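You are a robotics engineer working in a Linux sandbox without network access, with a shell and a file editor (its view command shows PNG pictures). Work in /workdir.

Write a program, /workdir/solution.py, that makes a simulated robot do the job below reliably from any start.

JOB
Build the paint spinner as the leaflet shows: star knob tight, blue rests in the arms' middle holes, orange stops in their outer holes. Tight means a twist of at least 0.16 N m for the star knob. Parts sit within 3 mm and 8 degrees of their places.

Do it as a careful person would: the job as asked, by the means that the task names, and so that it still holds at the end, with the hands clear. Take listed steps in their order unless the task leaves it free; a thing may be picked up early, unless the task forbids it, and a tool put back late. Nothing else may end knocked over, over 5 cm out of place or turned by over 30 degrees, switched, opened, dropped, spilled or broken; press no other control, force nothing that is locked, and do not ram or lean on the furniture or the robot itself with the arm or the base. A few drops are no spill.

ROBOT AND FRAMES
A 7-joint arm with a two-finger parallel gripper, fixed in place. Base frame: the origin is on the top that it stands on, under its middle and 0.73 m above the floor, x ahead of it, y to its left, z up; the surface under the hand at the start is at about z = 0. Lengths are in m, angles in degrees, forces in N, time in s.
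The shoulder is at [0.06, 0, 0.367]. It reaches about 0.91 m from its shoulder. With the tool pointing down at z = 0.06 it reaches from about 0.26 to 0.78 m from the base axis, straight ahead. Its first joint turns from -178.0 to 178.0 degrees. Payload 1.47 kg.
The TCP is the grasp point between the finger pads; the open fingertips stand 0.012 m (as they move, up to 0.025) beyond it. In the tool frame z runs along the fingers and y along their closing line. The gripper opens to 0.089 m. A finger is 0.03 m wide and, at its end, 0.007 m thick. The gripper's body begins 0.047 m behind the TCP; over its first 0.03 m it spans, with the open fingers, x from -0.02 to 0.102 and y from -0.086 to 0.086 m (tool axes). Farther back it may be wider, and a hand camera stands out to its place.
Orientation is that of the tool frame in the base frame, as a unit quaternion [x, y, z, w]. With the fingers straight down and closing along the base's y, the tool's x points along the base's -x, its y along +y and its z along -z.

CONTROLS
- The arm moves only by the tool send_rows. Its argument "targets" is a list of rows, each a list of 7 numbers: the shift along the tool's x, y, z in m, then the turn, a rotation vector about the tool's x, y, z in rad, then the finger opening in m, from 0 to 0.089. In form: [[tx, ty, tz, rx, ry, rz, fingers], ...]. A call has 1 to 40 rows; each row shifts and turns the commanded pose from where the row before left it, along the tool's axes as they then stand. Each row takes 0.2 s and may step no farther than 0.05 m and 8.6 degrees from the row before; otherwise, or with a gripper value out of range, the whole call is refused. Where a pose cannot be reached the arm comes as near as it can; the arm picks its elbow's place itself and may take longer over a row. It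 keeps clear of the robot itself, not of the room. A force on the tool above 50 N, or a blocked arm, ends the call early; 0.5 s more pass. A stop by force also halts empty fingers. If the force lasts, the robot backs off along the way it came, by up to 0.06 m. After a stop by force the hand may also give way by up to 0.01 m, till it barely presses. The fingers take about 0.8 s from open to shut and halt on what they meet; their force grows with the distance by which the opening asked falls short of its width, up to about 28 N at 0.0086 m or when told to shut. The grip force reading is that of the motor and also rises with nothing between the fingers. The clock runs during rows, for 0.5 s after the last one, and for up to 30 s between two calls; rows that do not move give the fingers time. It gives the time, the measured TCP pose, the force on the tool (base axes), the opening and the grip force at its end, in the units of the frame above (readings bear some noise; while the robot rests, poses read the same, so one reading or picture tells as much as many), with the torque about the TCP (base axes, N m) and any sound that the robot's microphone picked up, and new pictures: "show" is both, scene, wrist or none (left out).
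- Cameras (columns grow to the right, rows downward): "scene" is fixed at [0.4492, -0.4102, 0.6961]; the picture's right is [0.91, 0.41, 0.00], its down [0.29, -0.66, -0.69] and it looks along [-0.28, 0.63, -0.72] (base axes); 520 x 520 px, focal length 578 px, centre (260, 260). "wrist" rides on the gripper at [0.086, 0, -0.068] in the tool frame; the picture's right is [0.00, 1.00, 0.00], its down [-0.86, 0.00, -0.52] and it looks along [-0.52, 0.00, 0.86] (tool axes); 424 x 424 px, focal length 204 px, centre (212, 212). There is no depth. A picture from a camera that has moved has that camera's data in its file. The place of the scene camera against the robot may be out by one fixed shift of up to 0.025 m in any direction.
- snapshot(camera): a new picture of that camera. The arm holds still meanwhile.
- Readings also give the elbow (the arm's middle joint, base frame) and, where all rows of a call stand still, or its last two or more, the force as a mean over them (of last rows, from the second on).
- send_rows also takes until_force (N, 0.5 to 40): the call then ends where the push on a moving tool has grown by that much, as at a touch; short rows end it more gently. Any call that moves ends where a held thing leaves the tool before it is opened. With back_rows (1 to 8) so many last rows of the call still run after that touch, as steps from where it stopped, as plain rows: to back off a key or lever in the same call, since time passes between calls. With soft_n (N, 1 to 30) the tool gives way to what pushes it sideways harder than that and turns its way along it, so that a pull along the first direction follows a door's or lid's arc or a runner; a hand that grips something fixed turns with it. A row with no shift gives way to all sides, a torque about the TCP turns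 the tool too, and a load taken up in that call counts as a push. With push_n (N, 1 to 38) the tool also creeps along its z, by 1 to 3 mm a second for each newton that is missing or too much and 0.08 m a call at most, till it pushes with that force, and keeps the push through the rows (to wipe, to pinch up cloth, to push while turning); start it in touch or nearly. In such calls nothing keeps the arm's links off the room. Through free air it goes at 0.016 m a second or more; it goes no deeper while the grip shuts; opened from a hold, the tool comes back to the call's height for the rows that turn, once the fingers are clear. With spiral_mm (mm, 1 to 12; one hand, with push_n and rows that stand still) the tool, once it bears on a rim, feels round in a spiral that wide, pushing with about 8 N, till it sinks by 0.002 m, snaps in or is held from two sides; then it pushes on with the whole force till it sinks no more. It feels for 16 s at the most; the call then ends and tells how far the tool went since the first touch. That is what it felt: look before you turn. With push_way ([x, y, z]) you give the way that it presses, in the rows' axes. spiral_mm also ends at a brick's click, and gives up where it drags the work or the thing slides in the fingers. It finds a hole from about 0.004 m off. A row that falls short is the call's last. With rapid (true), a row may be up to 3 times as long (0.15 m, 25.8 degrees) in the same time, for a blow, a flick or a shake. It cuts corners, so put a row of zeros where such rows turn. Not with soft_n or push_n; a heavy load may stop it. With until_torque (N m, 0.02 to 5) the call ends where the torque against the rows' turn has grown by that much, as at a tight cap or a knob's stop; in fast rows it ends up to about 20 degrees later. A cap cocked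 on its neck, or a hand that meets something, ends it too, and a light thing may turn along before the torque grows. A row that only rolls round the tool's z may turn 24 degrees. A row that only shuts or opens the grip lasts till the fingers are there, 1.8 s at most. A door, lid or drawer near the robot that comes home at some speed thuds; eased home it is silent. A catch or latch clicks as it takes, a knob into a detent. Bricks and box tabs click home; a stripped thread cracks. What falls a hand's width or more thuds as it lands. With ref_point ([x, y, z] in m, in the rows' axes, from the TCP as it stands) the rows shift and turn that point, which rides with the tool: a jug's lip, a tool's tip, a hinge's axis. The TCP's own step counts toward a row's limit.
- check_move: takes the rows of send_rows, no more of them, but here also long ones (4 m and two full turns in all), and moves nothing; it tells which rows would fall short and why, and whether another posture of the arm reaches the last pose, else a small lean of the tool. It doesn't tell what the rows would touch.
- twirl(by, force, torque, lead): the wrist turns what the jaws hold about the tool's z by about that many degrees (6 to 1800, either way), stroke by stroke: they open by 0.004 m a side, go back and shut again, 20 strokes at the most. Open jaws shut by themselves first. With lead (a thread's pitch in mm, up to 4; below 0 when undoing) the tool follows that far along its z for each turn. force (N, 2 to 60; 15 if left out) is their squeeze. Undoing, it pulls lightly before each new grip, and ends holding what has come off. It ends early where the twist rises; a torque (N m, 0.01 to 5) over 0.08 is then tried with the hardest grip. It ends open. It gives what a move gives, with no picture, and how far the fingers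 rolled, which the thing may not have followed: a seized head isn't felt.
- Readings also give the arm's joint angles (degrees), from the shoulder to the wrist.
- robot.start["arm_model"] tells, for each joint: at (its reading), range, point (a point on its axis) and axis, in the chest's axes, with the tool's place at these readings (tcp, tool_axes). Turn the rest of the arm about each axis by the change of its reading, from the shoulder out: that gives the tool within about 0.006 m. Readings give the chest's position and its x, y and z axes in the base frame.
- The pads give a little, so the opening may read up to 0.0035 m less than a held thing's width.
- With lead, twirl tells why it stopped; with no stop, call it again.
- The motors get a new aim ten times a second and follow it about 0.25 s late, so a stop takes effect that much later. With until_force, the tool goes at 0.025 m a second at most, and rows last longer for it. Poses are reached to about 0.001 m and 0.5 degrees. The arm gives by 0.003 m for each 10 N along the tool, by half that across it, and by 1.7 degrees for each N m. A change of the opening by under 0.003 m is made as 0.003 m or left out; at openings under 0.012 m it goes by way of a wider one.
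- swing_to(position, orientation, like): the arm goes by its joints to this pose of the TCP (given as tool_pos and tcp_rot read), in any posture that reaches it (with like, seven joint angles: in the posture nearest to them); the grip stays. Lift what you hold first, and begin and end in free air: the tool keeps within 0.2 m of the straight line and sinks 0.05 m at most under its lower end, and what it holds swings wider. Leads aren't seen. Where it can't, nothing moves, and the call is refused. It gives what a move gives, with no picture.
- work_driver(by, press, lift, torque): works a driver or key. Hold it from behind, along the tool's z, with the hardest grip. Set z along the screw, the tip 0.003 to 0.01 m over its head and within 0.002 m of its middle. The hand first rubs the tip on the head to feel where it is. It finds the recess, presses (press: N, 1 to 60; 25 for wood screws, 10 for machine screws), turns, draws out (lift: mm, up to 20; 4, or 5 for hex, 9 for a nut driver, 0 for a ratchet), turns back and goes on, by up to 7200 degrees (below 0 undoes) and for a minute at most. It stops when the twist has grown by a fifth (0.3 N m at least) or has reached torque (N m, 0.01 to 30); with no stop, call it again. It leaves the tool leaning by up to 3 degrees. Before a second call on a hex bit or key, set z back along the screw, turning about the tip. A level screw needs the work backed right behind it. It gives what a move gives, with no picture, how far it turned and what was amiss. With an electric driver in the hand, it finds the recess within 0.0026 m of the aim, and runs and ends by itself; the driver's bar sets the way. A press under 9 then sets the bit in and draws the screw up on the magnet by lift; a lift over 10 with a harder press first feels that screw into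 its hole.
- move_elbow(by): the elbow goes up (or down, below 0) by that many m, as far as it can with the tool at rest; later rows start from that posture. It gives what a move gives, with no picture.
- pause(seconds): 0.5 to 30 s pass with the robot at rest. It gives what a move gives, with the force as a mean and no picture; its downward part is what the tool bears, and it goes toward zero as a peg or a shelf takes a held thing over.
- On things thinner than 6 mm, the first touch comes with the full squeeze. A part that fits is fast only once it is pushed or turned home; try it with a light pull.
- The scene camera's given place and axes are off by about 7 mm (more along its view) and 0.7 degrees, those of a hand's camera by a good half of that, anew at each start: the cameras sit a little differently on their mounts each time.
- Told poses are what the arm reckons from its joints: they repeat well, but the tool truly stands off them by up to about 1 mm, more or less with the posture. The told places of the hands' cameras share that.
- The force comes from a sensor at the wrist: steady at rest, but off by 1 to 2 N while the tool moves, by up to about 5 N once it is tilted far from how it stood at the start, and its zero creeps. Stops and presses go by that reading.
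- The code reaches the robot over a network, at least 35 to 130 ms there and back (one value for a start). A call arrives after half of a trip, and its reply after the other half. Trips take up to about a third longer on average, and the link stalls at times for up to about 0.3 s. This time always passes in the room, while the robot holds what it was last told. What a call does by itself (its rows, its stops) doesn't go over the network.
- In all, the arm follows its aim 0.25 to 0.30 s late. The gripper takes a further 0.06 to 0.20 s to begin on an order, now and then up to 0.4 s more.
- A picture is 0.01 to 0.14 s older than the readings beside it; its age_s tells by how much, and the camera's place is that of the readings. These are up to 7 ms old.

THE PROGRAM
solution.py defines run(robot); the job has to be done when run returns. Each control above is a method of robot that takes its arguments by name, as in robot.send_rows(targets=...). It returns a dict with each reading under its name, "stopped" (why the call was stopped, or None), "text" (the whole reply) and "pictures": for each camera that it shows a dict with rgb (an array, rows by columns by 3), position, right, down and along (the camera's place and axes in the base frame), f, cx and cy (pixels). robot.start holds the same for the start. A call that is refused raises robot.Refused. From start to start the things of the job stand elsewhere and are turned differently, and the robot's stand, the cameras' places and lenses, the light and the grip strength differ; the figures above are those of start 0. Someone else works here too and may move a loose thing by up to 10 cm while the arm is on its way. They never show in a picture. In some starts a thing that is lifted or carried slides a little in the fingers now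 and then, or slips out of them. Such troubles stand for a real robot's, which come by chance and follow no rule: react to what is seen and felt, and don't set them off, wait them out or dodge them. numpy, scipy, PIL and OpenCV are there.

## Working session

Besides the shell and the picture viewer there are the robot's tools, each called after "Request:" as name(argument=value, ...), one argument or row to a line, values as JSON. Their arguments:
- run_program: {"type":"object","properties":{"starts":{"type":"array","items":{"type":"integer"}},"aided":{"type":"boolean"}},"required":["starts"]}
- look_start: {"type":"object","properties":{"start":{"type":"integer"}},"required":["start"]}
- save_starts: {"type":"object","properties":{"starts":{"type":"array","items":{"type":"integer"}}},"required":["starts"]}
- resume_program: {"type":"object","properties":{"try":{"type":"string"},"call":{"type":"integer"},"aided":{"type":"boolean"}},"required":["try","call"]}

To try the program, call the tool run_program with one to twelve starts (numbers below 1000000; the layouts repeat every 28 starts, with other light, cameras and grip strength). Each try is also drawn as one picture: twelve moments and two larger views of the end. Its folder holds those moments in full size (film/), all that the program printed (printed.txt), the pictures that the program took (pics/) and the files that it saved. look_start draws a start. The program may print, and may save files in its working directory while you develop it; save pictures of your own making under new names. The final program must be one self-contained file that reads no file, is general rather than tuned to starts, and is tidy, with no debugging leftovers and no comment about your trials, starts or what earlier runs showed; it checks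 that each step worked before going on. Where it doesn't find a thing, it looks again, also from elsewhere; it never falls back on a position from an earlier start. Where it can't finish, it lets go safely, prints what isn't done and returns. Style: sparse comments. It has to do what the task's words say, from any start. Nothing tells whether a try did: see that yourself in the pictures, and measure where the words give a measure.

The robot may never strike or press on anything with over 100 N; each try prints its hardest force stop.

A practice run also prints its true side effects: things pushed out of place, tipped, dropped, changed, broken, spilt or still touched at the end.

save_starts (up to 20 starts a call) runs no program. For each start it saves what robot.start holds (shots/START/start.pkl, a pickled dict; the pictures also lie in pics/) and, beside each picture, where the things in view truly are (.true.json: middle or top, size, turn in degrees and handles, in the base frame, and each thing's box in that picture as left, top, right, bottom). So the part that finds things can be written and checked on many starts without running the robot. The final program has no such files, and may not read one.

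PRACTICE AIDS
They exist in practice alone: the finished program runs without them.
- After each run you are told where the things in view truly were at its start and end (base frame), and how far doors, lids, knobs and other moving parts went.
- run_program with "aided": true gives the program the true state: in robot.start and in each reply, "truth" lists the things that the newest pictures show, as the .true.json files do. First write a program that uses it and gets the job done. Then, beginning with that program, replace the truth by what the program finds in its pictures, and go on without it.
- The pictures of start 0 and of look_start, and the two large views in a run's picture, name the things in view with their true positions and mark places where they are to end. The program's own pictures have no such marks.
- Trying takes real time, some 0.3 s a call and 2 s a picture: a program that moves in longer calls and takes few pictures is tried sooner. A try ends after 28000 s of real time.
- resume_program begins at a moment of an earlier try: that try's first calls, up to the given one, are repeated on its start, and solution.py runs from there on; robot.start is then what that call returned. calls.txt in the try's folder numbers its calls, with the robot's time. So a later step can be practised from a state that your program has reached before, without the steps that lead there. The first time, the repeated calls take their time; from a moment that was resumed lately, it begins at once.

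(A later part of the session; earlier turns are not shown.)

```bash
cd /workdir && cat src/h_build.py
```

```text
# ---------------------------------------------------------------- building

ORDER = (BEARING, HUB, ARM, KNOB, REST, STOP)
PEG_HOLE = {REST: HOLES[1], STOP: HOLES[2]}
ARM_TOP, SEATED = 0.072, 0.0022


def entry_of(shape):
    """The height of a part's underside where it meets the stud or its hole."""
    return ARM_TOP if shape in PEG_HOLE else STUD_TOP


def holes_in(arm, shape):
    """The poses of a peg in the two holes that an arm has for it."""
    up = arm.T if arm.T[2, 2] > 0 else arm.T @ pose(2 * ARM.middle, X * np.pi)
    return up @ SPINS[::12] @ pose((PEG_HOLE[shape], 0, ARM.height - PIN))


class Builder(Bench):
    def __init__(self, robot):
        super().__init__(robot)
        self.cross, self.width, self.retreat = 0.0, 0.0, None
        self.stocked = self.tight = False

    def due(self):
        return next((shape for shape in ORDER if len(self.mounted(shape)) < STOCK[shape]), None)

    def notch_down(self):
        return bool(self.mounted(ARM))

    def seats(self, shape):
        """The poses in which the next part of a shape may be mounted, what it then rides on, and a cost for each."""
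        centre = self.foot.T[:3, 3] + Z * SEAT[shape]
        if shape in PEG_HOLE:
            poses, bases = [], []
            for arm in self.mounted(ARM):
                for T in holes_in(arm, shape):
                    hole = T[:3, 3] + PIN * T[:3, 2]
                    if all(norm((peg.middle - hole)[:2]) > 0.012 for peg in self.mounted(shape)):
                        poses += list(pose((*hole[:2], centre[2]), Z * bearing_of(T[:3, 0])) @ SPINS[::2])
                        bases += [arm] * len(SPINS[::2])
            return np.array(poses), bases, np.resize(np.abs(SPINS[::2, 1, 0]), len(poses))
        if shape is ARM:
            hub, first = self.mounted(HUB)[0], self.mounted(ARM)
            poses = pose(centre, Z * bearing_of((first or [hub])[0].T[:3, 0])) @ SPINS[::6]
            poses = poses[1::2] @ pose(2 * ARM.middle, X * np.pi) if first else poses
            return poses, [hub] * len(poses), np.zeros(len(poses))
        poses = pose(centre, Z * self.cross) @ SPINS[::6 if shape is HUB else 1]
        return poses, [self.foot] * len(poses), np.zeros(len(poses))

    def seat_access(self, thing, grips, least=0.0012):
        shape = thing.shape
        places, _, costs = self.seats(shape)
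        slack = 0.002 if shape in PEG_HOLE else 0
        rise = entry_of(shape) + 0.025 - SEAT[shape] - slack
        access = Access(WIDTH[shape], shifted(places, Z * slack), grips, self.room(thing), rise, costs, least)
        access.cost += 10 * ramp(-access.tools[..., 2, 0], 0.5, 0.9)
        if shape is KNOB:
            access.cost[:, (grips[:, 2, 2] > -np.cos(rad(5))) | (np.abs(grips[:, 0, 3]) > 0.0035)] = np.inf
        return access

    def on_spinner(self, thing):
        points, solids = carry(thing.T, thing.shape.points), solids_of(self.mounted(), thing) + self.foot.solids[2:]
        return any(solid.distance(points).min() < 0.004 for solid in solids)

    def pick_access(self, thing, grips, width=None, rise=0.02):
        if self.on_spinner(thing):
            rise = max(rise, entry_of(thing.shape) + 0.012 - thing.middle[2] + thing.shape.middle[2])
        places, costs = alike(thing.shape, thing.T), 0
        if thing.shape is ARM:  # the closing fingers roll it into line
            rolls = np.repeat(rad([0, 8, -8, 16, -16]), 2)
            places = np.tile(places, (5, 1, 1)) @ pose(ARM.middle, np.outer(rolls, X)) @ pose(-ARM.middle)
            costs = 5 * np.abs(rolls)
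        solids = [solid for solid in self.room(thing) if not (thing.cornered and solid in self.cloths)]
        access = Access(width or WIDTH[thing.shape], places, grips, solids, rise, costs)
        access.cost += np.random.default_rng(thing.tries).uniform(0, 3 * max(0, thing.tries - 1), access.cost.shape)
        return access

    def free_spots(self, thing):
        """A few roomy, level places among the things that stand on the table, or on the parts board."""
        long, boards = thing.shape is ARM, self.all(PARTS_BOARD)
        along, steps = np.linspace(-0.105, 0.105, 8) if long else [0], np.arange(-40, 41) * 0.016
        x, y, yaw = grid(steps, steps, rad(np.arange(0, 180, 15) if long else [0]))
        centre = (boards or [self.foot])[0].T
        frame = pose(centre[:3, 3] * (1, 1, 0), Z * bearing_of(centre[:3, 0]))
        spots = frame @ pose(np.c_[x, y, 0 * x], np.outer(yaw, Z))
        ground = [carry(t.T, t.shape.points) for t in self.things if t.shape in GROUNDED]
        ground += [[solid.T[:3, 3]] for solid in STAND[1:2] + self.leaflet[:1]]
        for side in ConvexHull(np.concatenate(ground)[:, :2]).equations:
            outmost = spots[:, :2, 3] @ side[:2] + np.abs(spots[:, :2, 0] @ side[:2]) * along[-1]
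            spots = spots[outmost + side[2] < -0.025]
        lines, solids = carry(spots, np.outer(along, X)), STAND + self.room(thing, *boards)
        gaps = np.min([solid.distance(lines + Z * z).min(1) for solid in solids for z in (0.01, 0.06)], 0)
        for board in solids_of(boards):
            beyond = (np.abs(board.local(lines)) - board.half)[..., :2].max(-1)
            on_it = beyond.max(1) < 0
            spots[on_it, 2, 3] = PARTS_BOARD.height
            gaps = np.minimum(gaps, np.where(on_it, 0.025 - beyond.max(1), beyond.min(1)))
        merit = np.minimum(gaps, 0.09) - 0.25 * np.abs(norm(spots[:, :3, 3] - SHOULDER) - 0.45) - (gaps < 0.033)
        chosen = []
        while len(chosen) < (12 if long else 3) and merit.max(initial=-1) > -0.5:
            chosen.append(spots[merit.argmax()])
            merit[norm(lines - lines[merit.argmax()]).max(1) < (0.035 if long else 0.09)] = -1
        return chosen

    def resting_places(self, thing):
        """Groups of alike poses in which a thing may be put down, and a cost for each group."""
        shape = thing.shape
        ways = [(np.eye(4), 3 * (shape in PEG_HOLE))]
        if shape is ARM:  # held across its thickness, it is let go leaning and falls flat
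            ways = [(spin(X, rad(side + lean)), 4 * (bool(side) != self.notch_down()))
                    for side in (0, 180) for lean in (0, 55, -55)]
        elif shape is not BEARING:
            tilts = (75, 100) if shape is KNOB else (90,)
            ways += [(turn @ spin(Y, rad(tilt)), 0) for turn in SPINS[::3] for tilt in tilts]
        if thing is self.held and shape is not ARM:  # failing all else, with the tool straight down
            ways += [(turn @ spin(X, np.pi) @ pose(turn=turn_of(self.grip)), 15) for turn in SPINS[::3]]
        groups = []
        for spot, (way, cost) in itertools.product(self.free_spots(thing), ways):
            T = way @ pose(-shape.middle)
            poses = alike(shape, spot @ shifted(T, -Z * carry(T, shape.points)[:, 2].min()))
            groups.append((poses[::1 if shape in (HUB, ARM) else 2 if way[2, 2] > 0.5 else 12], cost))
        return groups

    def rest_access(self, thing, groups, grips, least=0.0012):
        if not groups:
            raise Trouble(f"no room to put the {thing.shape.name} down")
        places, costs = zip(*[(T, cost) for poses, cost in groups for T in poses])
        width = self.width if self.held else WIDTH[thing.shape]
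        return Access(width, shifted(np.array(places), Z * 0.002), grips, self.room(thing), 0.025, costs, least)

    def approach(self, access, choose):
        """Travels to the start of the cheapest way in that the arm can follow; returns its (place, grip)."""
        for _ in range(8):
            grip = choose()
            if grip is None:
                break
            i = access.best(grip)
            if not self.held:
                self.arm.fingers(access.opening[i])
            if self.arm.travel(access.q[i]) and self.arm.can_follow([access.above(i), access.tools[i]]):
                return i
            access.cost[norm(access.q - access.q[i]) < 0.15] = np.inf
        return None

    def leave(self, rise):
        self.retreat, (lifted, away) = None, way_out(self.arm.T, rise)
        self.arm.go(lifted, 0.008)
        if self.held and self.held.shape is ARM and (shift := self.way_aside()).any():
            self.arm.go(shifted(lifted, shift), 0.008)
            away = shifted(away, shift)
        self.arm.go(away)

    def way_aside(self):
        """The shortest level shift that takes the load out from under whatever overhangs it."""
        far, way = np.c_[[0, 0], grid((0.025, 0.05, 0.08, 0.12), rad(np.arange(0, 360, 30)))]
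        shifts = far[:, None] * heading(way)
        path = np.r_[np.linspace(0 * shifts, shifts, 6), np.linspace(shifts, shifts + 0.1 * Z, 8)]
        spheres = np.r_[finger_balls(self.width), hand_balls(self.width), self.arm.load]
        gaps = clearance(carry_balls(pose(path.reshape(-1, 3)) @ self.arm.T, spheres), STAND + self.room(), 0.005)
        return shifts[np.argmax(gaps.reshape(len(path), -1).min(0) - 0.03 * far)]

    def grasp(self, thing, access, choose):
        """Closes the fingers on a thing; returns the chosen (place, grip)."""
        i = self.approach(access, choose)
        if i is None:
            raise Trouble(f"no way to take the {thing.shape.name}")
        before = thing.T
        self.confirm(thing)
        change = thing.T @ inverse(before)
        tool = change @ access.tools[i]
        self.retreat = way_out(tool, access.rise)[0]
        if self.arm.feel(self.retreat, 0.005, 8) or self.arm.feel(shifted(tool, Z * 0.004), 0.004, 6):
            raise Trouble(f"the fingers met something on their way to the {thing.shape.name}")
        self.arm.settle(shifted(tool, Z * 0.004), 0.0006)
        if self.arm.feel(tool, 0.002, 5):
            self.arm.line(shifted(self.arm.T, Z * 0.001))
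        self.arm.fingers(0)
        if not min(access.width, WIDTH.get(thing.shape, 1)) - 0.0045 < self.arm.opening < access.width + 0.0045:
            self.arm.fingers(access.opening[i])
            raise Trouble(f"the fingers missed the {thing.shape.name}")
        drift = (inverse(self.arm.T) @ tool)[:3, 3] * (1, 0, 1)
        self.grip = pose(drift) @ inverse(access.tools[i]) @ access.places[i[0]]
        return i

    def pick(self, thing, access, choose):
        _, grip = self.grasp(thing, access, choose)
        if thing.shape is KNOB and norm(thing.T[:3, 3] - self.foot.T[:3, 3] - Z * (SEAT[KNOB] + 0.005)) < 0.008:
            self.unscrew()
        self.held, self.width, self.arm.load = thing, self.arm.opening, carry_balls(self.grip, thing.shape.balls)
        thing.cornered = 0
        self.leave(access.rise)
        return grip

    def release(self, rise):
        thing, self.held = self.held, None
        thing.T, self.arm.load = self.arm.T @ self.grip, self.arm.load[:0]
        self.arm.fingers(max(self.arm.order, self.arm.opening + 0.008, WIDTH[thing.shape] + 0.008))
        self.leave(rise)

    def holding(self):
        """Whether the thing that was picked is still between the fingers; if not, it is looked for anew."""
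        if self.held and self.arm.opening < 0.4 * self.width:
            self.held, self.arm.load, self.stocked = None, self.arm.load[:0], False
        return bool(self.held)

    def measure_grip(self, view):
        """Fits the held thing's pose in the hand, allowing for its having slid or swung."""
        if not self.holding():
            raise Moved("the part slipped out of the fingers")
        shape, blockers, tool = self.held.shape, self.blockers(self.held), view.tool
        pad = pose(Z * (fingertip(self.arm.opening) - 0.006))
        turns = rad([0, 15, 30, 45] if shape is KNOB else [0])
        pitches = rad([0, -8, 8, -18, 18, -32, 32])
        x, z, pitch, turn = grid((0, -0.005, 0.005), (0, -0.004, 0.004, 0.009), pitches, turns)
        slipped = tool @ pad @ pose(np.c_[x, 0 * x, z], np.outer(pitch, Y)) @ inverse(pad) @ self.grip @ spin(Z, turn)
        belief = stiffness((0.0015, 0.0008, 0.0012), (0.004, 0.04, 0.004) if shape is ARM else (0.03, 0.04, 0.04), tool)
        poses = refine(shape, slipped, [view], blockers, belief, (5, 4, 3, 2, 2))
        scores = judge(shape, poses, [view], blockers)[0]
        best = np.argmax(scores - 0.08 * np.any([x, z, pitch], 0))
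        if scores[best] > 0.18:
            self.grip, self.held.T = inverse(tool) @ poses[best] @ spin(Z, -turn[best]), poses[best]
            self.arm.load = carry_balls(self.grip, shape.balls)

    def put_down(self, groups):
        thing = self.held
        access = self.rest_access(thing, groups, self.grip[None], -0.001)
        i = self.approach(access, lambda: cheapest(0, access))
        if i is None:
            raise Trouble(f"no way to put the {thing.shape.name} down")
        tool, self.retreat = access.tools[i], access.above(i)
        if not self.arm.feel(self.retreat, 0.005, 4) and not self.arm.feel(shifted(tool, Z * 0.005), 0.003, 3):
            self.arm.feel(shifted(tool, -Z * 0.006), 0.001, 2)
        self.release(access.rise)

    def regrasp(self, thing, grips, costs, pick, seat):
        """Puts a thing down in the pose from which the fewest and easiest grips lead to its seat."""
        groups = self.resting_places(thing)
        rest = self.rest_access(thing, groups, grips)
        for end in (pick, seat, rest):
            end.check(np.flatnonzero(~end.checked))
        ends = np.cumsum([len(poses) for poses, _ in groups])
        there = np.array([cost.min(0) for cost in np.split(rest.cost, ends[:-1])])
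        onward = (there + costs + seat.cost.min(0)).min(1)
        for _ in range(2):
            onward = np.minimum(onward, 5 + (there + costs + (there + onward[:, None]).min(0)).min(1))
        options = there + onward[:, None]
        grip = self.pick(thing, pick, lambda: cheapest(costs + options.min(0), pick))
        self.measure_grip(self.view())
        self.put_down([(poses, cost) for (poses, _), cost in zip(groups, options[:, grip]) if np.isfinite(cost)])

    def bring_out(self, thing, groups):
        """Takes a thing by any grip that has room, and puts it down in one of the groups of poses."""
        ways = [(costs, self.pick_access(thing, grips, width, rise)) for rise in (0.02, LOW_RISE)
                for grips, costs, width in spare_holds(thing.shape, alike(thing.shape, thing.T)[0]) if len(grips)]
        ways = [way for way in ways if cheapest(*way) is not None]
        thing.cornered += 1
        if not ways:
            if thing.cornered > 3:
                self.refute(thing)
            raise Trouble(f"no way to take the {thing.shape.name}")
        costs, pick = ways[(thing.cornered - 1) // 2 % len(ways)]
        self.pick(thing, pick, lambda: cheapest(costs, pick))
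        self.put_down(groups)

    def turn_over(self, thing):
        """Stands an arm on one end and lays it down on its other face; it pivots between the pads."""
        spots = np.array([T for spot in self.free_spots(thing) for T in spot @ SPINS[::12]]).reshape(-1, 4, 4)
        turned = spin(X, np.pi * self.notch_down()) @ pose(-ARM.middle)
< truncated lines 270-366 >
...            about = pose(seat[:3, 3], Z * turn * (shape is ARM)) @ pose(-seat[:3, 3])
                arm.line(shifted(about @ arm.T, give + Z * 0.002))
            touched = arm.feel(shifted(arm.T, -Z * max(0, self.height_over(seat) - 0.004)), 0.003, 4) \
                or arm.feel(shifted(arm.T, -Z * (self.height_over(seat) + 0.001)), 0.0015, 3)
            if self.height_over(seat) < 0.003:
                return True
        return False

    def tighten(self):
        for _ in range(6):
            stopped = self.arm.twirl(720, torque=0.25)
            if stopped and "no room" not in stopped:
                return "rose to the torque" in stopped
        return False

    def unscrew(self):
        self.tight = False
        for _ in range(6):
            if "come off" in self.arm.twirl(-720, force=28):
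                return self.arm.fingers(0)
        raise Trouble("the star knob does not come off")

    def find_on_seat(self, thing, seat, views, turns=(0,)):
        """Measures how high a part sits over its seat; None if it is not there at all."""
        shape, blockers = thing.shape, self.blockers(thing)
        rises = np.arange(0, entry_of(shape) - SEAT[shape] + 0.003, 0.0045 if shape is ARM else 0.003)
        rise, turn = grid(rises, rad(range(0, 60, 12) if shape is KNOB else turns))
        starts = nudged(shape, seat, np.outer(rise, np.eye(6)[2]) + np.outer(turn, np.eye(6)[5]))
        belief = stiffness((0.0008, 0.0008, 0.0015), (0.02, 0.02, 0.1))
        poses = refine(shape, starts, views, blockers, belief, (4, 3, 2, 2))
        scores, merits = judge(shape, poses, views, blockers)
        best = np.argmax(np.where(merits > merits.max() - 40, scores - 0.05 * (rise > 0), -1))
        if scores[best] > 0.28:
            thing.T = poses[best]
            return thing.T[2, 3] - seat[2, 3]
        return None

    def seat_of(self, thing, base):
        """Where a part that was let go over its base belongs, as the base now stands."""
        shape = thing.shape
        if shape in PEG_HOLE:
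            return min(holes_in(base, shape), key=lambda T: norm(T[:3, 3] - thing.middle))
        T = levelled(shape, thing.T)
        return shifted(T, self.foot.T[:3, 3] + Z * SEAT[shape] + shape.middle - carry(T, shape.middle[None])[0])

    def sits(self, thing, base, views):
        height = self.find_on_seat(thing, self.seat_of(thing, base), views)
        return height is not None and abs(height) < SEATED

    def mount_part(self, thing):
        shape = thing.shape
        self.fetch(thing)
        for along, across in ((0, 0), (0, 0), (1, 0), (-1, 0), (0, 1), (0, -1)):
            i = self.hover()
            seats, bases, _ = self.seats(shape)
            side = unit(self.arm.T[:3, 1] * (1, 1, 0))
            if self.lower(seats[i], 0.0018 * (along * np.cross(side, Z) + across * side)):
                break
            self.back_off()
        else:
            raise Trouble(f"the {shape.name} does not go in")
        if shape is KNOB:
            self.tight = self.tighten()
        self.release(entry_of(shape) + 0.02 - SEAT[shape])
        if shape is KNOB and not self.tight:
            raise Moved("the star knob does not come tight")
        views = [self.view()] if shape in PEG_HOLE else []
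        if not (views and self.follow_spinner(views, 0.0015) and self.sits(thing, bases[i], views)):
            if not self.sits(thing, bases[i], self.measure_spinner(thing)):
                raise Moved(f"the {shape.name} does not sit in its place")
        thing.base = bases[i]

    def spinner_gaps(self, frames):
        """The room that the finished spinner, and the hand over it, would have in each pose."""
        spoke = np.r_[balls((0.03, 0, 0.066), (0.112, 0, 0.066), 0.017, 5),
                      [[0.11, 0, 0.105, 0.02], [0.1, 0, 0.15, 0.03]]]
        ring = carry_balls(SPINS[::2], np.array([[0.09, 0, 0.19, 0.03]])).reshape(-1, 4)
        outline = np.r_[carry_balls(SPINS[::6], spoke).reshape(-1, 4), ring]
        return clearance(carry_balls(frames, outline), STAND + self.leaflet + self.cloths, 0.04)

    def sites(self, part):
        """Shifts of the foot, each with its best turn of the cross, best first."""
        here, rotor = self.foot.T[:3, 3] * (1, 1, 0), self.mounted(ARM) or self.mounted(HUB)
        lengths = np.r_[np.arange(0.016, 0.05, 0.0075), np.arange(0.06, 0.17, 0.015)]
        far, way = np.c_[[0, 0], grid(lengths, rad(np.arange(0, 360, 15)))]
        shifts = far[:, None] * heading(way)
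        loose = [thing for thing in self.things if thing is not self.foot and not thing.base]
        path = np.array([balls(here + Z * 0.005, here + shift + Z * 0.005, FOOT.radius, 6) for shift in shifts])
        obstacles = solids_of(loose) + self.cloths + self.leaflet + STAND[1:2]
        gaps = np.array([clearance(path, [solid]) for solid in obstacles])
        squeeze = (np.minimum(0.008, gaps[:, :1]) - gaps).max(0)
        effort = 4 + 20 * far + 300 * np.maximum(squeeze, 0) + 6 * (norm(here + shifts - self.foot.home[:3, 3]) > 0.048)
        effort = np.where(squeeze > 0.006, np.inf, effort * (far > 0))

        turns = np.outer((1, -1), rad(np.arange(0, 46, 5)))
        yaws = turns + (bearing_of(rotor[0].T[:3, 0]) if rotor else 0)
        frames = pose((here + shifts)[:, None, None], yaws[..., None] * Z)
        gaps = self.spinner_gaps(frames.reshape(-1, 4, 4)).reshape(frames.shape[:3])
        cost = 40 * ramp(gaps, 0.004, -0.02) + 9 * ramp(gaps, 0.018, 0.002) ** 2 + ramp(gaps, 0.04, 0)
        cost += effort[:, None, None] + 3 * bool(rotor) * (turns != 0)
        if self.mounted(ARM):
            cost[np.minimum.accumulate(gaps, -1) < np.minimum(gaps[..., :1], 0) - 0.002] = np.inf
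        tips = carry(frames, HOLES[2] * SPINS[::6, :3, 0])
        reach = norm(tips - SHOULDER)
        cost += 8 * ramp(reach.min(-1), 0.24, 0.1) ** 2 + 10 * ramp(reach.max(-1), 0.68, 0.78)
        for thing in loose:
            if thing.sure and thing.shape in (KNOB, REST, STOP):
                cost += 4 * ramp(norm((tips - thing.middle)[..., :2]).min(-1), 0.07, 0.02) ** 2
        rides = norm((part.middle - here)[:2]) < FOOT.radius
        on_cross = carry(inverse(frames[:1] if rides else frames), part.middle[None])[..., 0, :2]
        aside, along = np.abs(on_cross).min(-1), np.abs(on_cross).max(-1)
        cost += 50 * part.cornered * ramp(np.hypot(aside, np.maximum(along - ARM_REACH, 0)), 0.11, 0)
        options = [(row.min(), shift, turns.flat[row.argmin()]) for shift, row in zip(shifts, cost)]
        options.append((cost[0, 0, 0], shifts[0], 0))
        return [option[1:] for option in sorted(options, key=lambda option: option[0])]

    def make_room(self, part):
        """Slides the foot and turns the rotor if the arms, or the hand at a part, would lack room."""
        self.foot.tries += 1
        for attempt in range(5 * bool(self.foot.tries % 3)):
            for shift, turn in self.sites(part):
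                if not shift.any() and not (turn and self.mounted(HUB)):
                    self.cross, self.foot.tries = turn, 0
                    return
                if not attempt or (self.slide_foot(shift) if shift.any() else self.turn_rotor(turn)):
                    break
            self.measure_spinner()

    def take_hold(self, thing, width, grips, costs, riders, change, rise):
        """Grasps a piece of the spinner, if a grip has room both before and after a change of its pose."""
        solids = self.room(self.foot, *self.mounted())
        ends = [Access(width, (T @ thing.T)[None], grips, solids + [solid.moved(T) for solid in riders], rise)
                for T in (np.eye(4), change)]
        return cheapest(costs, *ends) is not None and bool(self.grasp(thing, ends[0], lambda: cheapest(costs, *ends)))

    def slide_foot(self, shift):
        """Drags the foot by its spindle; tells whether there was a grip for that."""
        foot = self.foot
        top = max([0.04] + [SEAT[thing.shape] + thing.shape.height for thing in self.mounted(BEARING, HUB, ARM)])
        width, band = 0.012 if top < 0.06 else 0.009, (top, STUD_TOP)
        if self.mounted(KNOB):
            width, band = WIDTH[KNOB], (0.086, 0.095)
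        azimuths = bearing_of(shift) + rad([45, 90, 135, -45, -90, -135])
        grips, costs = round_holds(width, band, (band[0] + 0.008, band[1] - 0.005), azimuths)
        costs, grips = costs + 3 * np.abs(grips[:, 0, :3] @ unit(shift)), grips @ pose(-foot.T[:3, 3]) @ foot.T
        riders, rise = solids_of(self.mounted(), *self.mounted(KNOB)) + foot.solids[:2], STUD_TOP + 0.02 - band[0]
        if not self.take_hold(foot, width, grips, costs, riders, pose(shift), rise):
            return False
        start = self.arm.T
        bearing_weight = {"push_n": 13, "push_way": start[2, :3].tolist()}
        self.arm.send([[0, 0, 0, 0, 0, 0, 0]] * 4, **bearing_weight)
        self.arm.feel(shifted(self.arm.T, shift), 0.002, 35, **bearing_weight)
        self.arm.fingers(width + 0.018)
        self.move(foot, shifted(foot.T, (self.arm.T - start)[:3, 3] * (1, 1, 0)))
        self.leave(rise)
        return True

    def turn_rotor(self, angle):
        """Turns the rotor by an arm or by the hub; tells whether there was a grip for that."""
        hub, centre = self.mounted(HUB)[0], self.foot.T[:3, 3]
        arc = pose(centre, np.outer(np.linspace(0, angle, 9)[1:], Z)) @ pose(-centre)
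        for thing in (self.mounted(ARM) or [hub])[::-1]:
            grips, costs = holds_on(thing.shape)
            grips = np.concatenate([grips @ turn for turn in alike(thing.shape, np.eye(4))])
            riders = solids_of([self.foot, *self.mounted()], thing)
            if self.take_hold(thing, WIDTH[thing.shape], grips, np.resize(costs, len(grips)), riders, arc[-1], 0.05):
                start = self.arm.T
                self.arm.send(self.arm.rows_through(arc @ start), until_force=12)
                self.arm.fingers(WIDTH[thing.shape] + 0.008)
                self.move(hub, pose(centre, Z * turn_of(self.arm.T @ inverse(start))[2]) @ pose(-centre) @ hub.T)
                self.leave(0.05)
                return True
        return False

    def back_off(self):
        """Leaves a tight place the way that the hand came."""
        if self.retreat is not None:
            self.leave(max(0, self.retreat[2, 3] - self.arm.T[2, 3]))

    def recover(self):
        """Ends with the hand empty and in free air."""
        self.back_off()
        self.arm.note(self.robot.pause(seconds=1))
        if self.holding():
            self.put_down(self.resting_places(self.held))

    def next_part(self, shape):
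        loose = [thing for thing in self.all(shape) if not thing.base]
        if not loose:
            raise Moved(f"no loose {shape.name} is to be seen")

        def rank(thing):
            wrong_way = shape is ARM and (thing.T[2, 2] < 0) != self.notch_down()
            return (thing.tries + 2.5 * wrong_way + 0.5 * (not thing.sure) - 6 * self.on_spinner(thing),
                    round(thing.T[2, 2], 1), -norm(thing.middle - self.foot.middle))

        return min(loose, key=rank)

    def inspect(self):
        """Looks the spinner over from all sides to see what is on it."""
        views = self.measure_spinner()
        views += self.look_round(self.foot, 2, 0.24, views)
        self.follow_spinner(views, 0.0015)
        if self.mounted(KNOB):
            self.count_pegs(views)
        else:
            self.check_spindle(views)

    def count_pegs(self, views):
        for shape, arm in itertools.product(PEG_HOLE, self.mounted(ARM)):
            for T in holes_in(arm, shape):
                peg = Thing(shape, T)
                there = [thing for thing in self.all(shape) if norm(thing.middle - peg.middle) < 0.012]
                self.things = [thing for thing in self.things if thing not in there]
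                if self.sits(peg, arm, views):
                    peg.base, there = arm, [peg]
                elif self.bears_out(peg, T, views, 0.25) is not None:
                    there = [thing for thing in there if not thing.base]
                self.things += there

    def check_spindle(self, views):
        """Sees whether the part that is due has got onto the spindle, and whether it sits."""
        shape = self.due()
        seats, bases, _ = self.seats(shape)
        part = Thing(shape, seats[0])
        self.things = [thing for thing in self.things
                       if thing.base or thing.shape is not shape or norm((thing.middle - part.middle)[:2]) > 0.012]
        turns = {HUB: range(0, 90, 15), ARM: range(-60, 61, 6) if self.mounted(ARM) else range(0, 180, 6)}
        height = self.find_on_seat(part, part.T, views, turns.get(shape, [0]))
        if height is not None:
            part.base = bases[0] if abs(height) < SEATED and (shape is not KNOB or self.tight) else None
            self.things.append(part)

    def take_stock(self):
        """Looks the table over, and finds all that is not where it was known to be."""
        if not self.surveys:
            self.arm.line(shifted(self.arm.T, Z * max(0, 0.37 - self.arm.T[2, 3])))
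        views = self.survey()
        if self.calibrated:
            self.forget_moved(views)
            self.inspect()
        else:
            self.learn_room(views)
        self.find_things(STOCK, views)
        self.stocked = True

    def step(self):
        """Does the next thing that is due; tells whether the job is done."""
        if not self.stocked:
            self.take_stock()
        shape = self.due()
        if shape is None:
            self.inspect()
            return self.due() is None
        thing = self.next_part(shape)
        if thing.cornered or not (shape is KNOB or self.on_spinner(thing)):
            self.make_room(thing)
        thing.tries += 1
        self.mount_part(thing)
        return False

    def build(self):
        troubles = 0
        while troubles < 30:
            try:
                if self.held or self.retreat is not None:
                    self.recover()
                if self.step():
                    break
            except (Trouble, self.robot.Refused) as trouble:
                print(f"Trying again: {trouble}")
                self.stocked &= not isinstance(trouble, Moved)
                troubles += 1
        self.finish()

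    def finish(self):
        try:
            self.recover()
        except (Trouble, self.robot.Refused):
            self.arm.feel(shifted(self.arm.T, -Z * self.arm.T[2, 3]), 0.003, 3)
            self.arm.fingers(self.arm.opening + 0.01)
        self.arm.line(shifted(self.arm.T, Z * max(0, 0.25 - self.arm.T[2, 3])))
        missing = [f"{STOCK[shape] - len(self.mounted(shape))} {shape.name}" for shape in ORDER
                   if len(self.mounted(shape)) < STOCK[shape]]
        print(f"Not mounted: {', '.join(missing)}." if missing else "The paint spinner is built.")


def run(robot):
    Builder(robot).build()
```

```bash
cd /workdir && sed -n 266,370p src/h_build.py
```

```text
    def turn_over(self, thing):
        """Stands an arm on one end and lays it down on its other face; it pivots between the pads."""
        spots = np.array([T for spot in self.free_spots(thing) for T in spot @ SPINS[::12]]).reshape(-1, 4, 4)
        turned = spin(X, np.pi * self.notch_down()) @ pose(-ARM.middle)
        places, room = spots @ pose((-0.105, 0, 0.003), -Y * rad(70)) @ pose(X * ARM_REACH) @ turned, self.room(thing)

        def choose(grips, costs, stand, *pick):
            while len(spots) and (grip := cheapest(costs, stand, *pick)) is not None:
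                i = stand.best(grip)
                q, reached = postures(laying_down(stand.tools[i], grips[grip], spots[i[0]]), stand.q[i])
                if reached.all() and self.arm.gaps(q[:-1], WIDTH[ARM], np.zeros((0, 4)), room).min() > 0.004:
                    return grip
                stand.cost[i] = np.inf
            return None

        grips, costs = end_holds()
        pick, stand = self.pick_access(thing, grips), Access(WIDTH[ARM], places, grips, room, 0.03, steep=-0.4)
        if choose(grips, costs, stand, pick) is None:
            groups = self.resting_places(thing)
            for poses, _ in groups:
                same_face = poses[0, 2, 2] * thing.T[2, 2] > 0.7
                if same_face and choose(grips, costs, stand, Access(WIDTH[ARM], poses, grips, room, 0.02)) is not None:
                    return self.bring_out(thing, [(other, 10 * (other is not poses)) for other, _ in groups])
            raise Trouble("no room to turn the arm over")
        self.pick(thing, pick, lambda: choose(grips, costs, stand, pick))
        stand = Access(WIDTH[ARM], places, self.grip[None], room, 0.03, steep=-0.4)
        i = self.approach(stand, lambda: choose([self.grip], 0, stand))
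        if i is None or not self.arm.feel(shifted(stand.tools[i], -Z * 0.015), 0.002, 2):
            raise Trouble("no way to stand the arm on its end")
        self.arm.send(self.arm.rows_through(laying_down(self.arm.T, self.grip, spots[i[0]])), until_force=15)
        laid = spots[i[0]] @ pose((-END_GRIP, 0, ARM.middle[2])) @ turned
        stray = (held_end(self.arm.T @ self.grip) - spots[i[0], :3, 3]) * (1, 1, 0)
        self.grip = inverse(self.arm.T) @ shifted(laid, stray)
        self.release(0.025)

    def fetch(self, thing):
        """Picks a part up with a grip in which it can be mounted."""
        grips, costs = holds_on(thing.shape)
        for attempt in range(5):
            self.locate(thing)
            pick, seat = self.pick_access(thing, grips), self.seat_access(thing, grips)
            if cheapest(costs, pick) is None:
                self.bring_out(thing, self.resting_places(thing))
            elif thing.shape is ARM and (thing.T[2, 2] < 0) != self.notch_down():
                self.turn_over(thing)
            elif cheapest(costs, pick, seat) is None or not (attempt or thing.tries % 4):
                self.regrasp(thing, grips, costs, pick, seat)
            else:
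                self.pick(thing, pick, lambda: cheapest(costs, pick, seat))
                if thing.shape is not ARM or self.arm.opening < WIDTH[ARM] + 0.001:
                    return
                self.put_down(self.resting_places(thing))  # it is caught by its edges
        raise Trouble(f"no grip serves to mount the {thing.shape.name}")

    def hover(self):
        """Brings the held part over a seat and measures both; returns the seat's number."""
        for _ in range(4):
            access = self.seat_access(self.held, self.grip[None], -0.0005)
            i = self.approach(access, lambda: cheapest(0, access))
            if i is None:
                break
            self.retreat = None
            if not self.arm.feel(access.above(i), 0.005, 5):
                view = self.view()
                self.measure_grip(view)
                if self.follow_spinner([view], 0.0015):
                    tool = self.seats(self.held.shape)[0][i[0]] @ inverse(self.grip)
                    if self.arm.miss(shifted(tool, Z * access.rise)) < 0.009:
                        return i[0]
                    continue
            self.arm.go(shifted(self.arm.T, Z * 0.04))
            self.measure_spinner()
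        raise Trouble(f"no way to bring the {self.held.shape.name} to its seat")

    def height_over(self, seat):
        return (self.arm.T @ self.grip)[2, 3] - seat[2, 3]

    def lower(self, seat, offset):
        """Lowers the held part onto a seat; tells whether it got there."""
        shape, arm = self.held.shape, self.arm
        tool, entry = shifted(seat, offset) @ inverse(self.grip), entry_of(shape) - SEAT[shape]
        self.retreat = shifted(tool, Z * (entry + 0.025))
        above = shifted(tool, Z * (entry + (0.007 if shape in PEG_HOLE else 0.004)))
        if arm.feel(above, 0.004, 4):
            return False
        arm.settle(above, 0.0003)
        if shape is KNOB:
            if arm.feel(tool, 0.001, 3) and entry - 0.003 < self.height_over(seat) < entry + 0.002:
                arm.send([[0, 0, 0, 0, 0, 0, arm.order]] * 5, push_n=8, spiral_mm=2, push_way=(-arm.T[2, :3]).tolist())
            return 0.003 < self.height_over(seat) < entry - 0.003
        if shape in PEG_HOLE:
            arm.feel(shifted(tool, -Z * 0.001), 0.0015, 2.5)
            return self.height_over(seat) < 0.0032
        touched = arm.feel(shifted(tool, Z * (entry - 0.016)), 0.0015, 3)
        if touched and self.height_over(seat) > entry - 0.005:
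            return False
        for turn in rad([0, 0, 2, -4, 6, -8, 10, -12]):
            if touched:
                arm.robot.pause(seconds=0.5)
                give = np.clip(np.array(arm.reply["contact_force"]) * (1, 1, 0) * 2e-4, -0.001, 0.001)
                about = pose(seat[:3, 3], Z * turn * (shape is ARM)) @ pose(-seat[:3, 3])
                arm.line(shifted(about @ arm.T, give + Z * 0.002))
            touched = arm.feel(shifted(arm.T, -Z * max(0, self.height_over(seat) - 0.004)), 0.003, 4) \
                or arm.feel(shifted(arm.T, -Z * (self.height_over(seat) + 0.001)), 0.0015, 3)
            if self.height_over(seat) < 0.003:
```

```bash
cd /workdir && cat src/f_bench.py
```

```text
# ---------------------------------------------------------------- keeping track of the table

STOCK = {FOOT: 1, PARTS_BOARD: 1, PEG_BOARD: 1, ARM: 2, HUB: 1, REST: 4, STOP: 4, KNOB: 1, BEARING: 1}
UNSEEN = [box((-2, -2, 0), (2, 2, 0.275))]  # the room that is kept for things not yet found
SMALL_THINGS = box((-2, -2, 0), (2, 2, 0.05))


class Bench:
    """What is known of the things on the table, and the looking that keeps it true."""

    def __init__(self, robot):
        self.robot, self.arm = robot, Arm(robot, self.room)
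        self.lens, self.mount, self.balance = robot.start["pictures"]["wrist"], CAMERA.copy(), None
        self.things, self.refuted, self.leaflet, self.cloths = [], [], UNSEEN, []
        self.held, self.grip = None, np.eye(4)
        self.surveys, self.calibrated = 0, False

    def room(self, *but):
        return self.leaflet + self.cloths + solids_of(self.things, self.held, *but)

    def blockers(self, *but):
        return STAND + self.leaflet + solids_of(self.things, *but)

    def all(self, shape):
        return [thing for thing in self.things if thing.shape is shape]

    def mounted(self, *shapes):
        return [thing for thing in self.things if thing.base and (thing.shape in shapes or not shapes)]

    @property
    def foot(self):
        if not self.all(FOOT):
            raise Moved("the foot is not to be seen")
        return self.all(FOOT)[0]

    def move(self, thing, T):
        """Notes a thing's new pose; what rides on it goes along."""
        for rider in self.things:
            if rider.base is thing:
                self.move(rider, T @ inverse(thing.T) @ rider.T)
        thing.T = T

    def shoot(self):
        if self.held:
            self.held.T = self.arm.T @ self.grip
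        return self.robot.snapshot(camera="wrist")["pictures"]["wrist"], self.arm.T, self.arm.opening

    def view(self):
        return View(*self.shoot(), self.mount, self.balance)

    def look_at(self, thing, earlier=(), distance=0.17):
        """A view of a thing from another side than the earlier ones; None if there is no place to look from."""
        target, axis = thing.middle, thing.T[:3, 2]
        probes = carry(thing.T, thing.shape.points[::len(thing.shape.points) // 24]) * (1, 1, 0) + Z * target[2] * 1.4
        turn, lean, u, v, far = grid(rad(np.arange(-160, 161, 40)), (0, -0.3, 0.35), (0, -0.45, 0.45), (-0.4, -0.05),
                                     (1, 1.3, 1.7))
        tools = pointing_down((0, 0, 0), bearing_of(target - SHOULDER) + turn, lean)
        cameras = tools @ self.mount
        rays = np.einsum("nij,nj->ni", cameras[:, :3, :3], unit(np.c_[u, v, np.ones_like(u)]))
        tools = shifted(tools, target - (distance * far)[:, None] * rays - cameras[:, :3, 3])
        slant = np.arccos(-rays[:, 2])
        cost = 3 * (far - 1) + np.abs(u) + 4 * np.abs(slant - rad(28))
        for view in earlier:
            cost += 6 * np.maximum(0, rad(48) - np.arccos(np.clip(rays @ unit(target - view.camera[:3, 3]), -1, 1)))
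        if abs(axis[2]) < 0.9:
            cost += 3 * np.abs(rays @ axis)
        hand = np.concatenate([finger_balls(self.arm.opening), hand_balls(self.arm.opening), self.arm.load])
        clear = np.flatnonzero(clearance(carry_balls(tools, hand), STAND + [TABLE] + self.room()) > 0.022)
        order = clear[np.argsort(cost[clear])][:160]
        q, reached = postures(tools[order])
        cost = cost[order] + strain(q) + 0.3 * norm(q - self.arm.q)
        cost[~reached | (self.arm.gaps(q) <= 0.02)] = np.inf
        best, blockers = np.argsort(cost)[:40], self.blockers(thing, self.held, *self.mounted())
        for i in best:
            sight = Sight(self.lens, tools[order[i]], self.arm.opening, self.mount)
            sight.hand += [solid.moved(sight.tool @ self.grip) for solid in self.held.shape.solids] if self.held else []
            cost[i] += 8 * (1 - sight.sees(probes, blockers).mean())
        for i in best[np.argsort(cost[best])][:6]:
            if np.isfinite(cost[i]) and self.arm.travel(q[i]):
                return self.view()
        return None

    def look_round(self, thing, count, distance, earlier=()):
        views = []
        for _ in range(count):
            views += filter(None, [self.look_at(thing, [*earlier, *views], distance)])
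        return views

    def survey(self):
        """Pictures of the whole table from above; each survey takes them from other places."""
        reach, lean, shift = ((0.39, 20, 0), (0.33, 5, 15), (0.48, 25, -12))[self.surveys % 3]
        self.surveys += 1
        azimuths, shots = rad(np.arange(-105, 106, 30) + shift), []
        for azimuth in azimuths[::-1] if self.arm.q[0] > 0 else azimuths:
            tool = pointing_down(SHOULDER + reach * heading(azimuth) + Z * 0.35, azimuth, rad(lean))
            q, reached = postures(tool[None])
            if reached[0] and self.arm.gaps(q)[0] > 0.03 and self.arm.travel(q[0]):
                if self.arm.order < OPEN:
                    self.arm.fingers(OPEN)
                shots.append(self.shoot())
        if not shots:
            raise Trouble("no place to look at the table from")
        if self.balance is None:
            self.balance = grey_balance([picture for picture, _, _ in shots])
        return [View(*shot, self.mount, self.balance) for shot in shots]

    def learn_room(self, views):
        """Finds the leaflet and the large things, and with them how the camera sits."""
        while self.leaflet is UNSEEN:
            self.leaflet = find_leaflet(views, STAND) or (UNSEEN if self.surveys % 3 else [])
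            views += self.survey() if self.leaflet is UNSEEN else []
        self.things = []
        self.find_things((*GROUNDED, ARM), views)
        self.learn_camera(views)

    def forget_moved(self, views):
        self.find_foot(Plan(views, STAND + self.leaflet))
        self.things = [thing for thing in self.things
                       if thing.base or thing is self.foot or not self.gone(thing, views)]

    def find_things(self, shapes, views):
        plan = Plan(views, STAND + self.leaflet)
        self.cloths = find_cloths(plan)
        for shape in shapes:
            missing = STOCK[shape] - len(self.all(shape))
            if missing > 0:
                self.things += discover(shape, plan, self.things, STAND + self.leaflet, missing, self.refuted)

    def gone(self, thing, views):
        views, blockers = clearest(views, thing.middle, STAND + self.leaflet), self.blockers(thing)
        T = fit(thing.shape, thing.T, views, blockers, stiffness(0.001, 0.01))
        if thing.sure and self.showing(thing, thing.T, views)[1].sum() < 40:
            return False
        return norm(T[:3, 3] - thing.T[:3, 3]) > 0.003 or agreement(thing.shape, T, views, blockers) < 0.35

    def learn_camera(self, survey):
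        """Finds how the camera truly sits on the hand, from close views of the arms and the foot."""
        calibrate(self.mount, self.things, survey, STAND + self.leaflet, (8, 8, 6, 5, 4, 4, 3, 3, 2, 2))
        self.cloths.append(SMALL_THINGS)
        views = []
        for thing, count in [(arm, 3) for arm in self.all(ARM)] + [(self.foot, 2)]:
            own = self.look_round(thing, count, 0.2, views[-1:])
            T, score = self.identify(thing, own) if own else (None, 0)
            thing.T, views = T if score > 0.35 else thing.T, views + own
        calibrate(self.mount, self.things, survey + views, STAND + self.leaflet, (4, 3, 3, 2, 2, 1.5, 1.5))
        self.leaflet, self.calibrated = find_leaflet(survey, STAND) or self.leaflet, True

    def identify(self, thing, views):
        """The best pose and its agreement, searched round the place where a thing is thought to be."""
        found = []
        for offset in np.r_[[0 * Z], np.eye(3), -np.eye(3)] * 0.008:
            spot = pose(thing.middle + offset, Z * bearing_of(thing.T[:3, 0]))
            found.append(identify(thing.shape, spot, views, self.blockers(thing)))
            if found[-1][1] > 0.45:
                break
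        return max(found, key=lambda entry: entry[1])

    def showing(self, thing, T, views):
        """For each view, the length of a thing's edges that it bears out, and the length that should show."""
        matches = [Match(thing.shape, T[None], view, self.blockers(thing), 2) for view in views]
        return np.array([match.totals(1)[:, 0] for match in matches]).T

    def bears_out(self, thing, T, views, least):
        """Whether each view that shows enough of a thing agrees with the pose; None if none shows enough."""
        borne, due = self.showing(thing, T, views)
        return bool(np.all((borne > least * due)[due > 25])) if due.max() > 25 else None

    def locate(self, thing):
        """Measures a loose thing's pose from close by, and its neighbours' with it."""
        distance = 0.21 if thing.shape is ARM else 0.16
        views = self.look_round(thing, 1, distance)
        for enough in (0.5, 0.42, 0.34) if views else ():
            views += self.look_round(thing, 1, distance, views)
            T, score = self.identify(thing, views[-3:])
            if score > 0.3:
                thing.T = T
            plumb = abs(T[2, 2]) > 0.999
            if score > enough and self.bears_out(thing, T, views[-3:], 0.22) and (len(views) > 2 or plumb):
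                thing.sure = True
                return self.check_neighbours(thing, views[-3:])
            if score < 0.2:
                break
        self.refute(thing)
        raise Moved(f"the {thing.shape.name} is not where it was")

    def refute(self, thing):
        self.things.remove(thing)
        self.refuted.append(thing)

    def check_neighbours(self, thing, views):
        for other in self.things:
            gap = min(solid.distance(thing.middle) for solid in other.solids)
            if other is not thing and other.shape is not FOOT and not other.base and gap < 0.09:
                belief = stiffness(0.002, (0.003, 0.003, 0.02) if other.shape in GROUNDED else 0.03)
                T = fit(other.shape, other.T, views, self.blockers(other), belief, (4, 3, 2))
                if self.bears_out(other, T, views, 0.25):
                    other.T = T

    def confirm(self, thing):
        """Checks with one more picture that a thing is still in its place."""
        view = self.view()
        belief = stiffness(0.0008, (0.004, 0.004, 0.01))
        T = fit(thing.shape, thing.T, [view], self.blockers(thing), belief)
        if self.bears_out(thing, T, [view], 0.2) is False or norm(T[:3, 3] - thing.T[:3, 3]) > 0.0025:
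            raise Trouble(f"the {thing.shape.name} has shifted")
        self.move(thing, T)

    def find_foot(self, plan):
        for found in discover(FOOT, plan, [], STAND + self.leaflet, 1):
            self.move(self.foot, pose(found.T[:3, 3] - self.foot.T[:3, 3]) @ self.foot.T)
            self.follow_spinner(plan.views, 0.002)

    def follow_spinner(self, views, spread):
        """Fits the foot, and the rotor's turn and tilt, to fresh views; tells whether they bear it out."""
        foot = self.foot
        start, belief = pose(foot.T[:3, 3] * (1, 1, 0)), stiffness((spread, spread, 0.0007), 1e-3)
        T = fit(FOOT, start, views, self.blockers(foot), belief, (5, 4, 3, 2, 2))
        if self.bears_out(foot, T, views[-1:], 0.15) is False:
            return False
        self.move(foot, pose(T[:3, 3] - foot.T[:3, 3]) @ foot.T)
        rotor = sorted(self.mounted(ARM) or self.mounted(HUB),
                       key=lambda thing: -self.showing(thing, thing.T, views)[1].sum())
        return all([self.follow_rotor(thing, views, thing is rotor[0]) for thing in rotor][:1])

    def follow_rotor(self, thing, views, leads):
        """Fits the hub or an arm on the spindle; the one that leads takes the whole rotor along."""
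        shape, belief = thing.shape, stiffness(0.0006, (0.025, 0.025, 0.1))
        start = shifted(thing.T, self.foot.T[:3, 3] + Z * SEAT[shape] + shape.middle - thing.middle)
        poses = refine(shape, start[None], views, self.blockers(thing), belief, (6, 4, 3, 2, 2))
        scores = judge(shape, poses, views, self.blockers(thing))[0]
        if leads and scores[0] < (0.45 if shape is ARM else 1):
            blockers = self.blockers(thing, *self.mounted(ARM, REST, STOP))
            span = 90 if len(self.mounted(ARM)) == 1 else 45
            turns = rad(np.arange(-span, span + 1, 3 if shape is ARM else 10))
            starts = nudged(shape, start, np.outer(turns, np.eye(6)[5]))
            turned = refine(shape, starts, views, blockers, belief, (6, 4, 3, 2, 2))
            turned_scores, turned_merits = judge(shape, turned, views, blockers)
            if turned_scores[turned_merits.argmax()] > scores[0] + 0.04:
                poses, scores = turned[[turned_merits.argmax()]], turned_scores[[turned_merits.argmax()]]
        if scores[0] < 0.25:
            return self.bears_out(thing, start, views, 0.25) is not False
        moving = self.mounted(HUB)[0] if leads else thing
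        self.move(moving, poses[0] @ inverse(thing.T) @ moving.T)
        return True

    def measure_spinner(self, part=None):
        """Looks at the foot and what is on it from two sides; returns the views."""
        for distance in (0.2, 0.22, 0.3):
            views = self.look_round(part or self.foot, 2, distance)
            if not views:
                continue
            if self.follow_spinner(views, 0.003) and self.bears_out(self.foot, self.foot.T, views, 0.15):
                return views
            centre = self.foot.T[:2, 3]
            self.find_foot(Plan(views[-1:], STAND + self.leaflet, centre - 0.25, centre + 0.25))
        raise Moved("the foot is not where it was")
```

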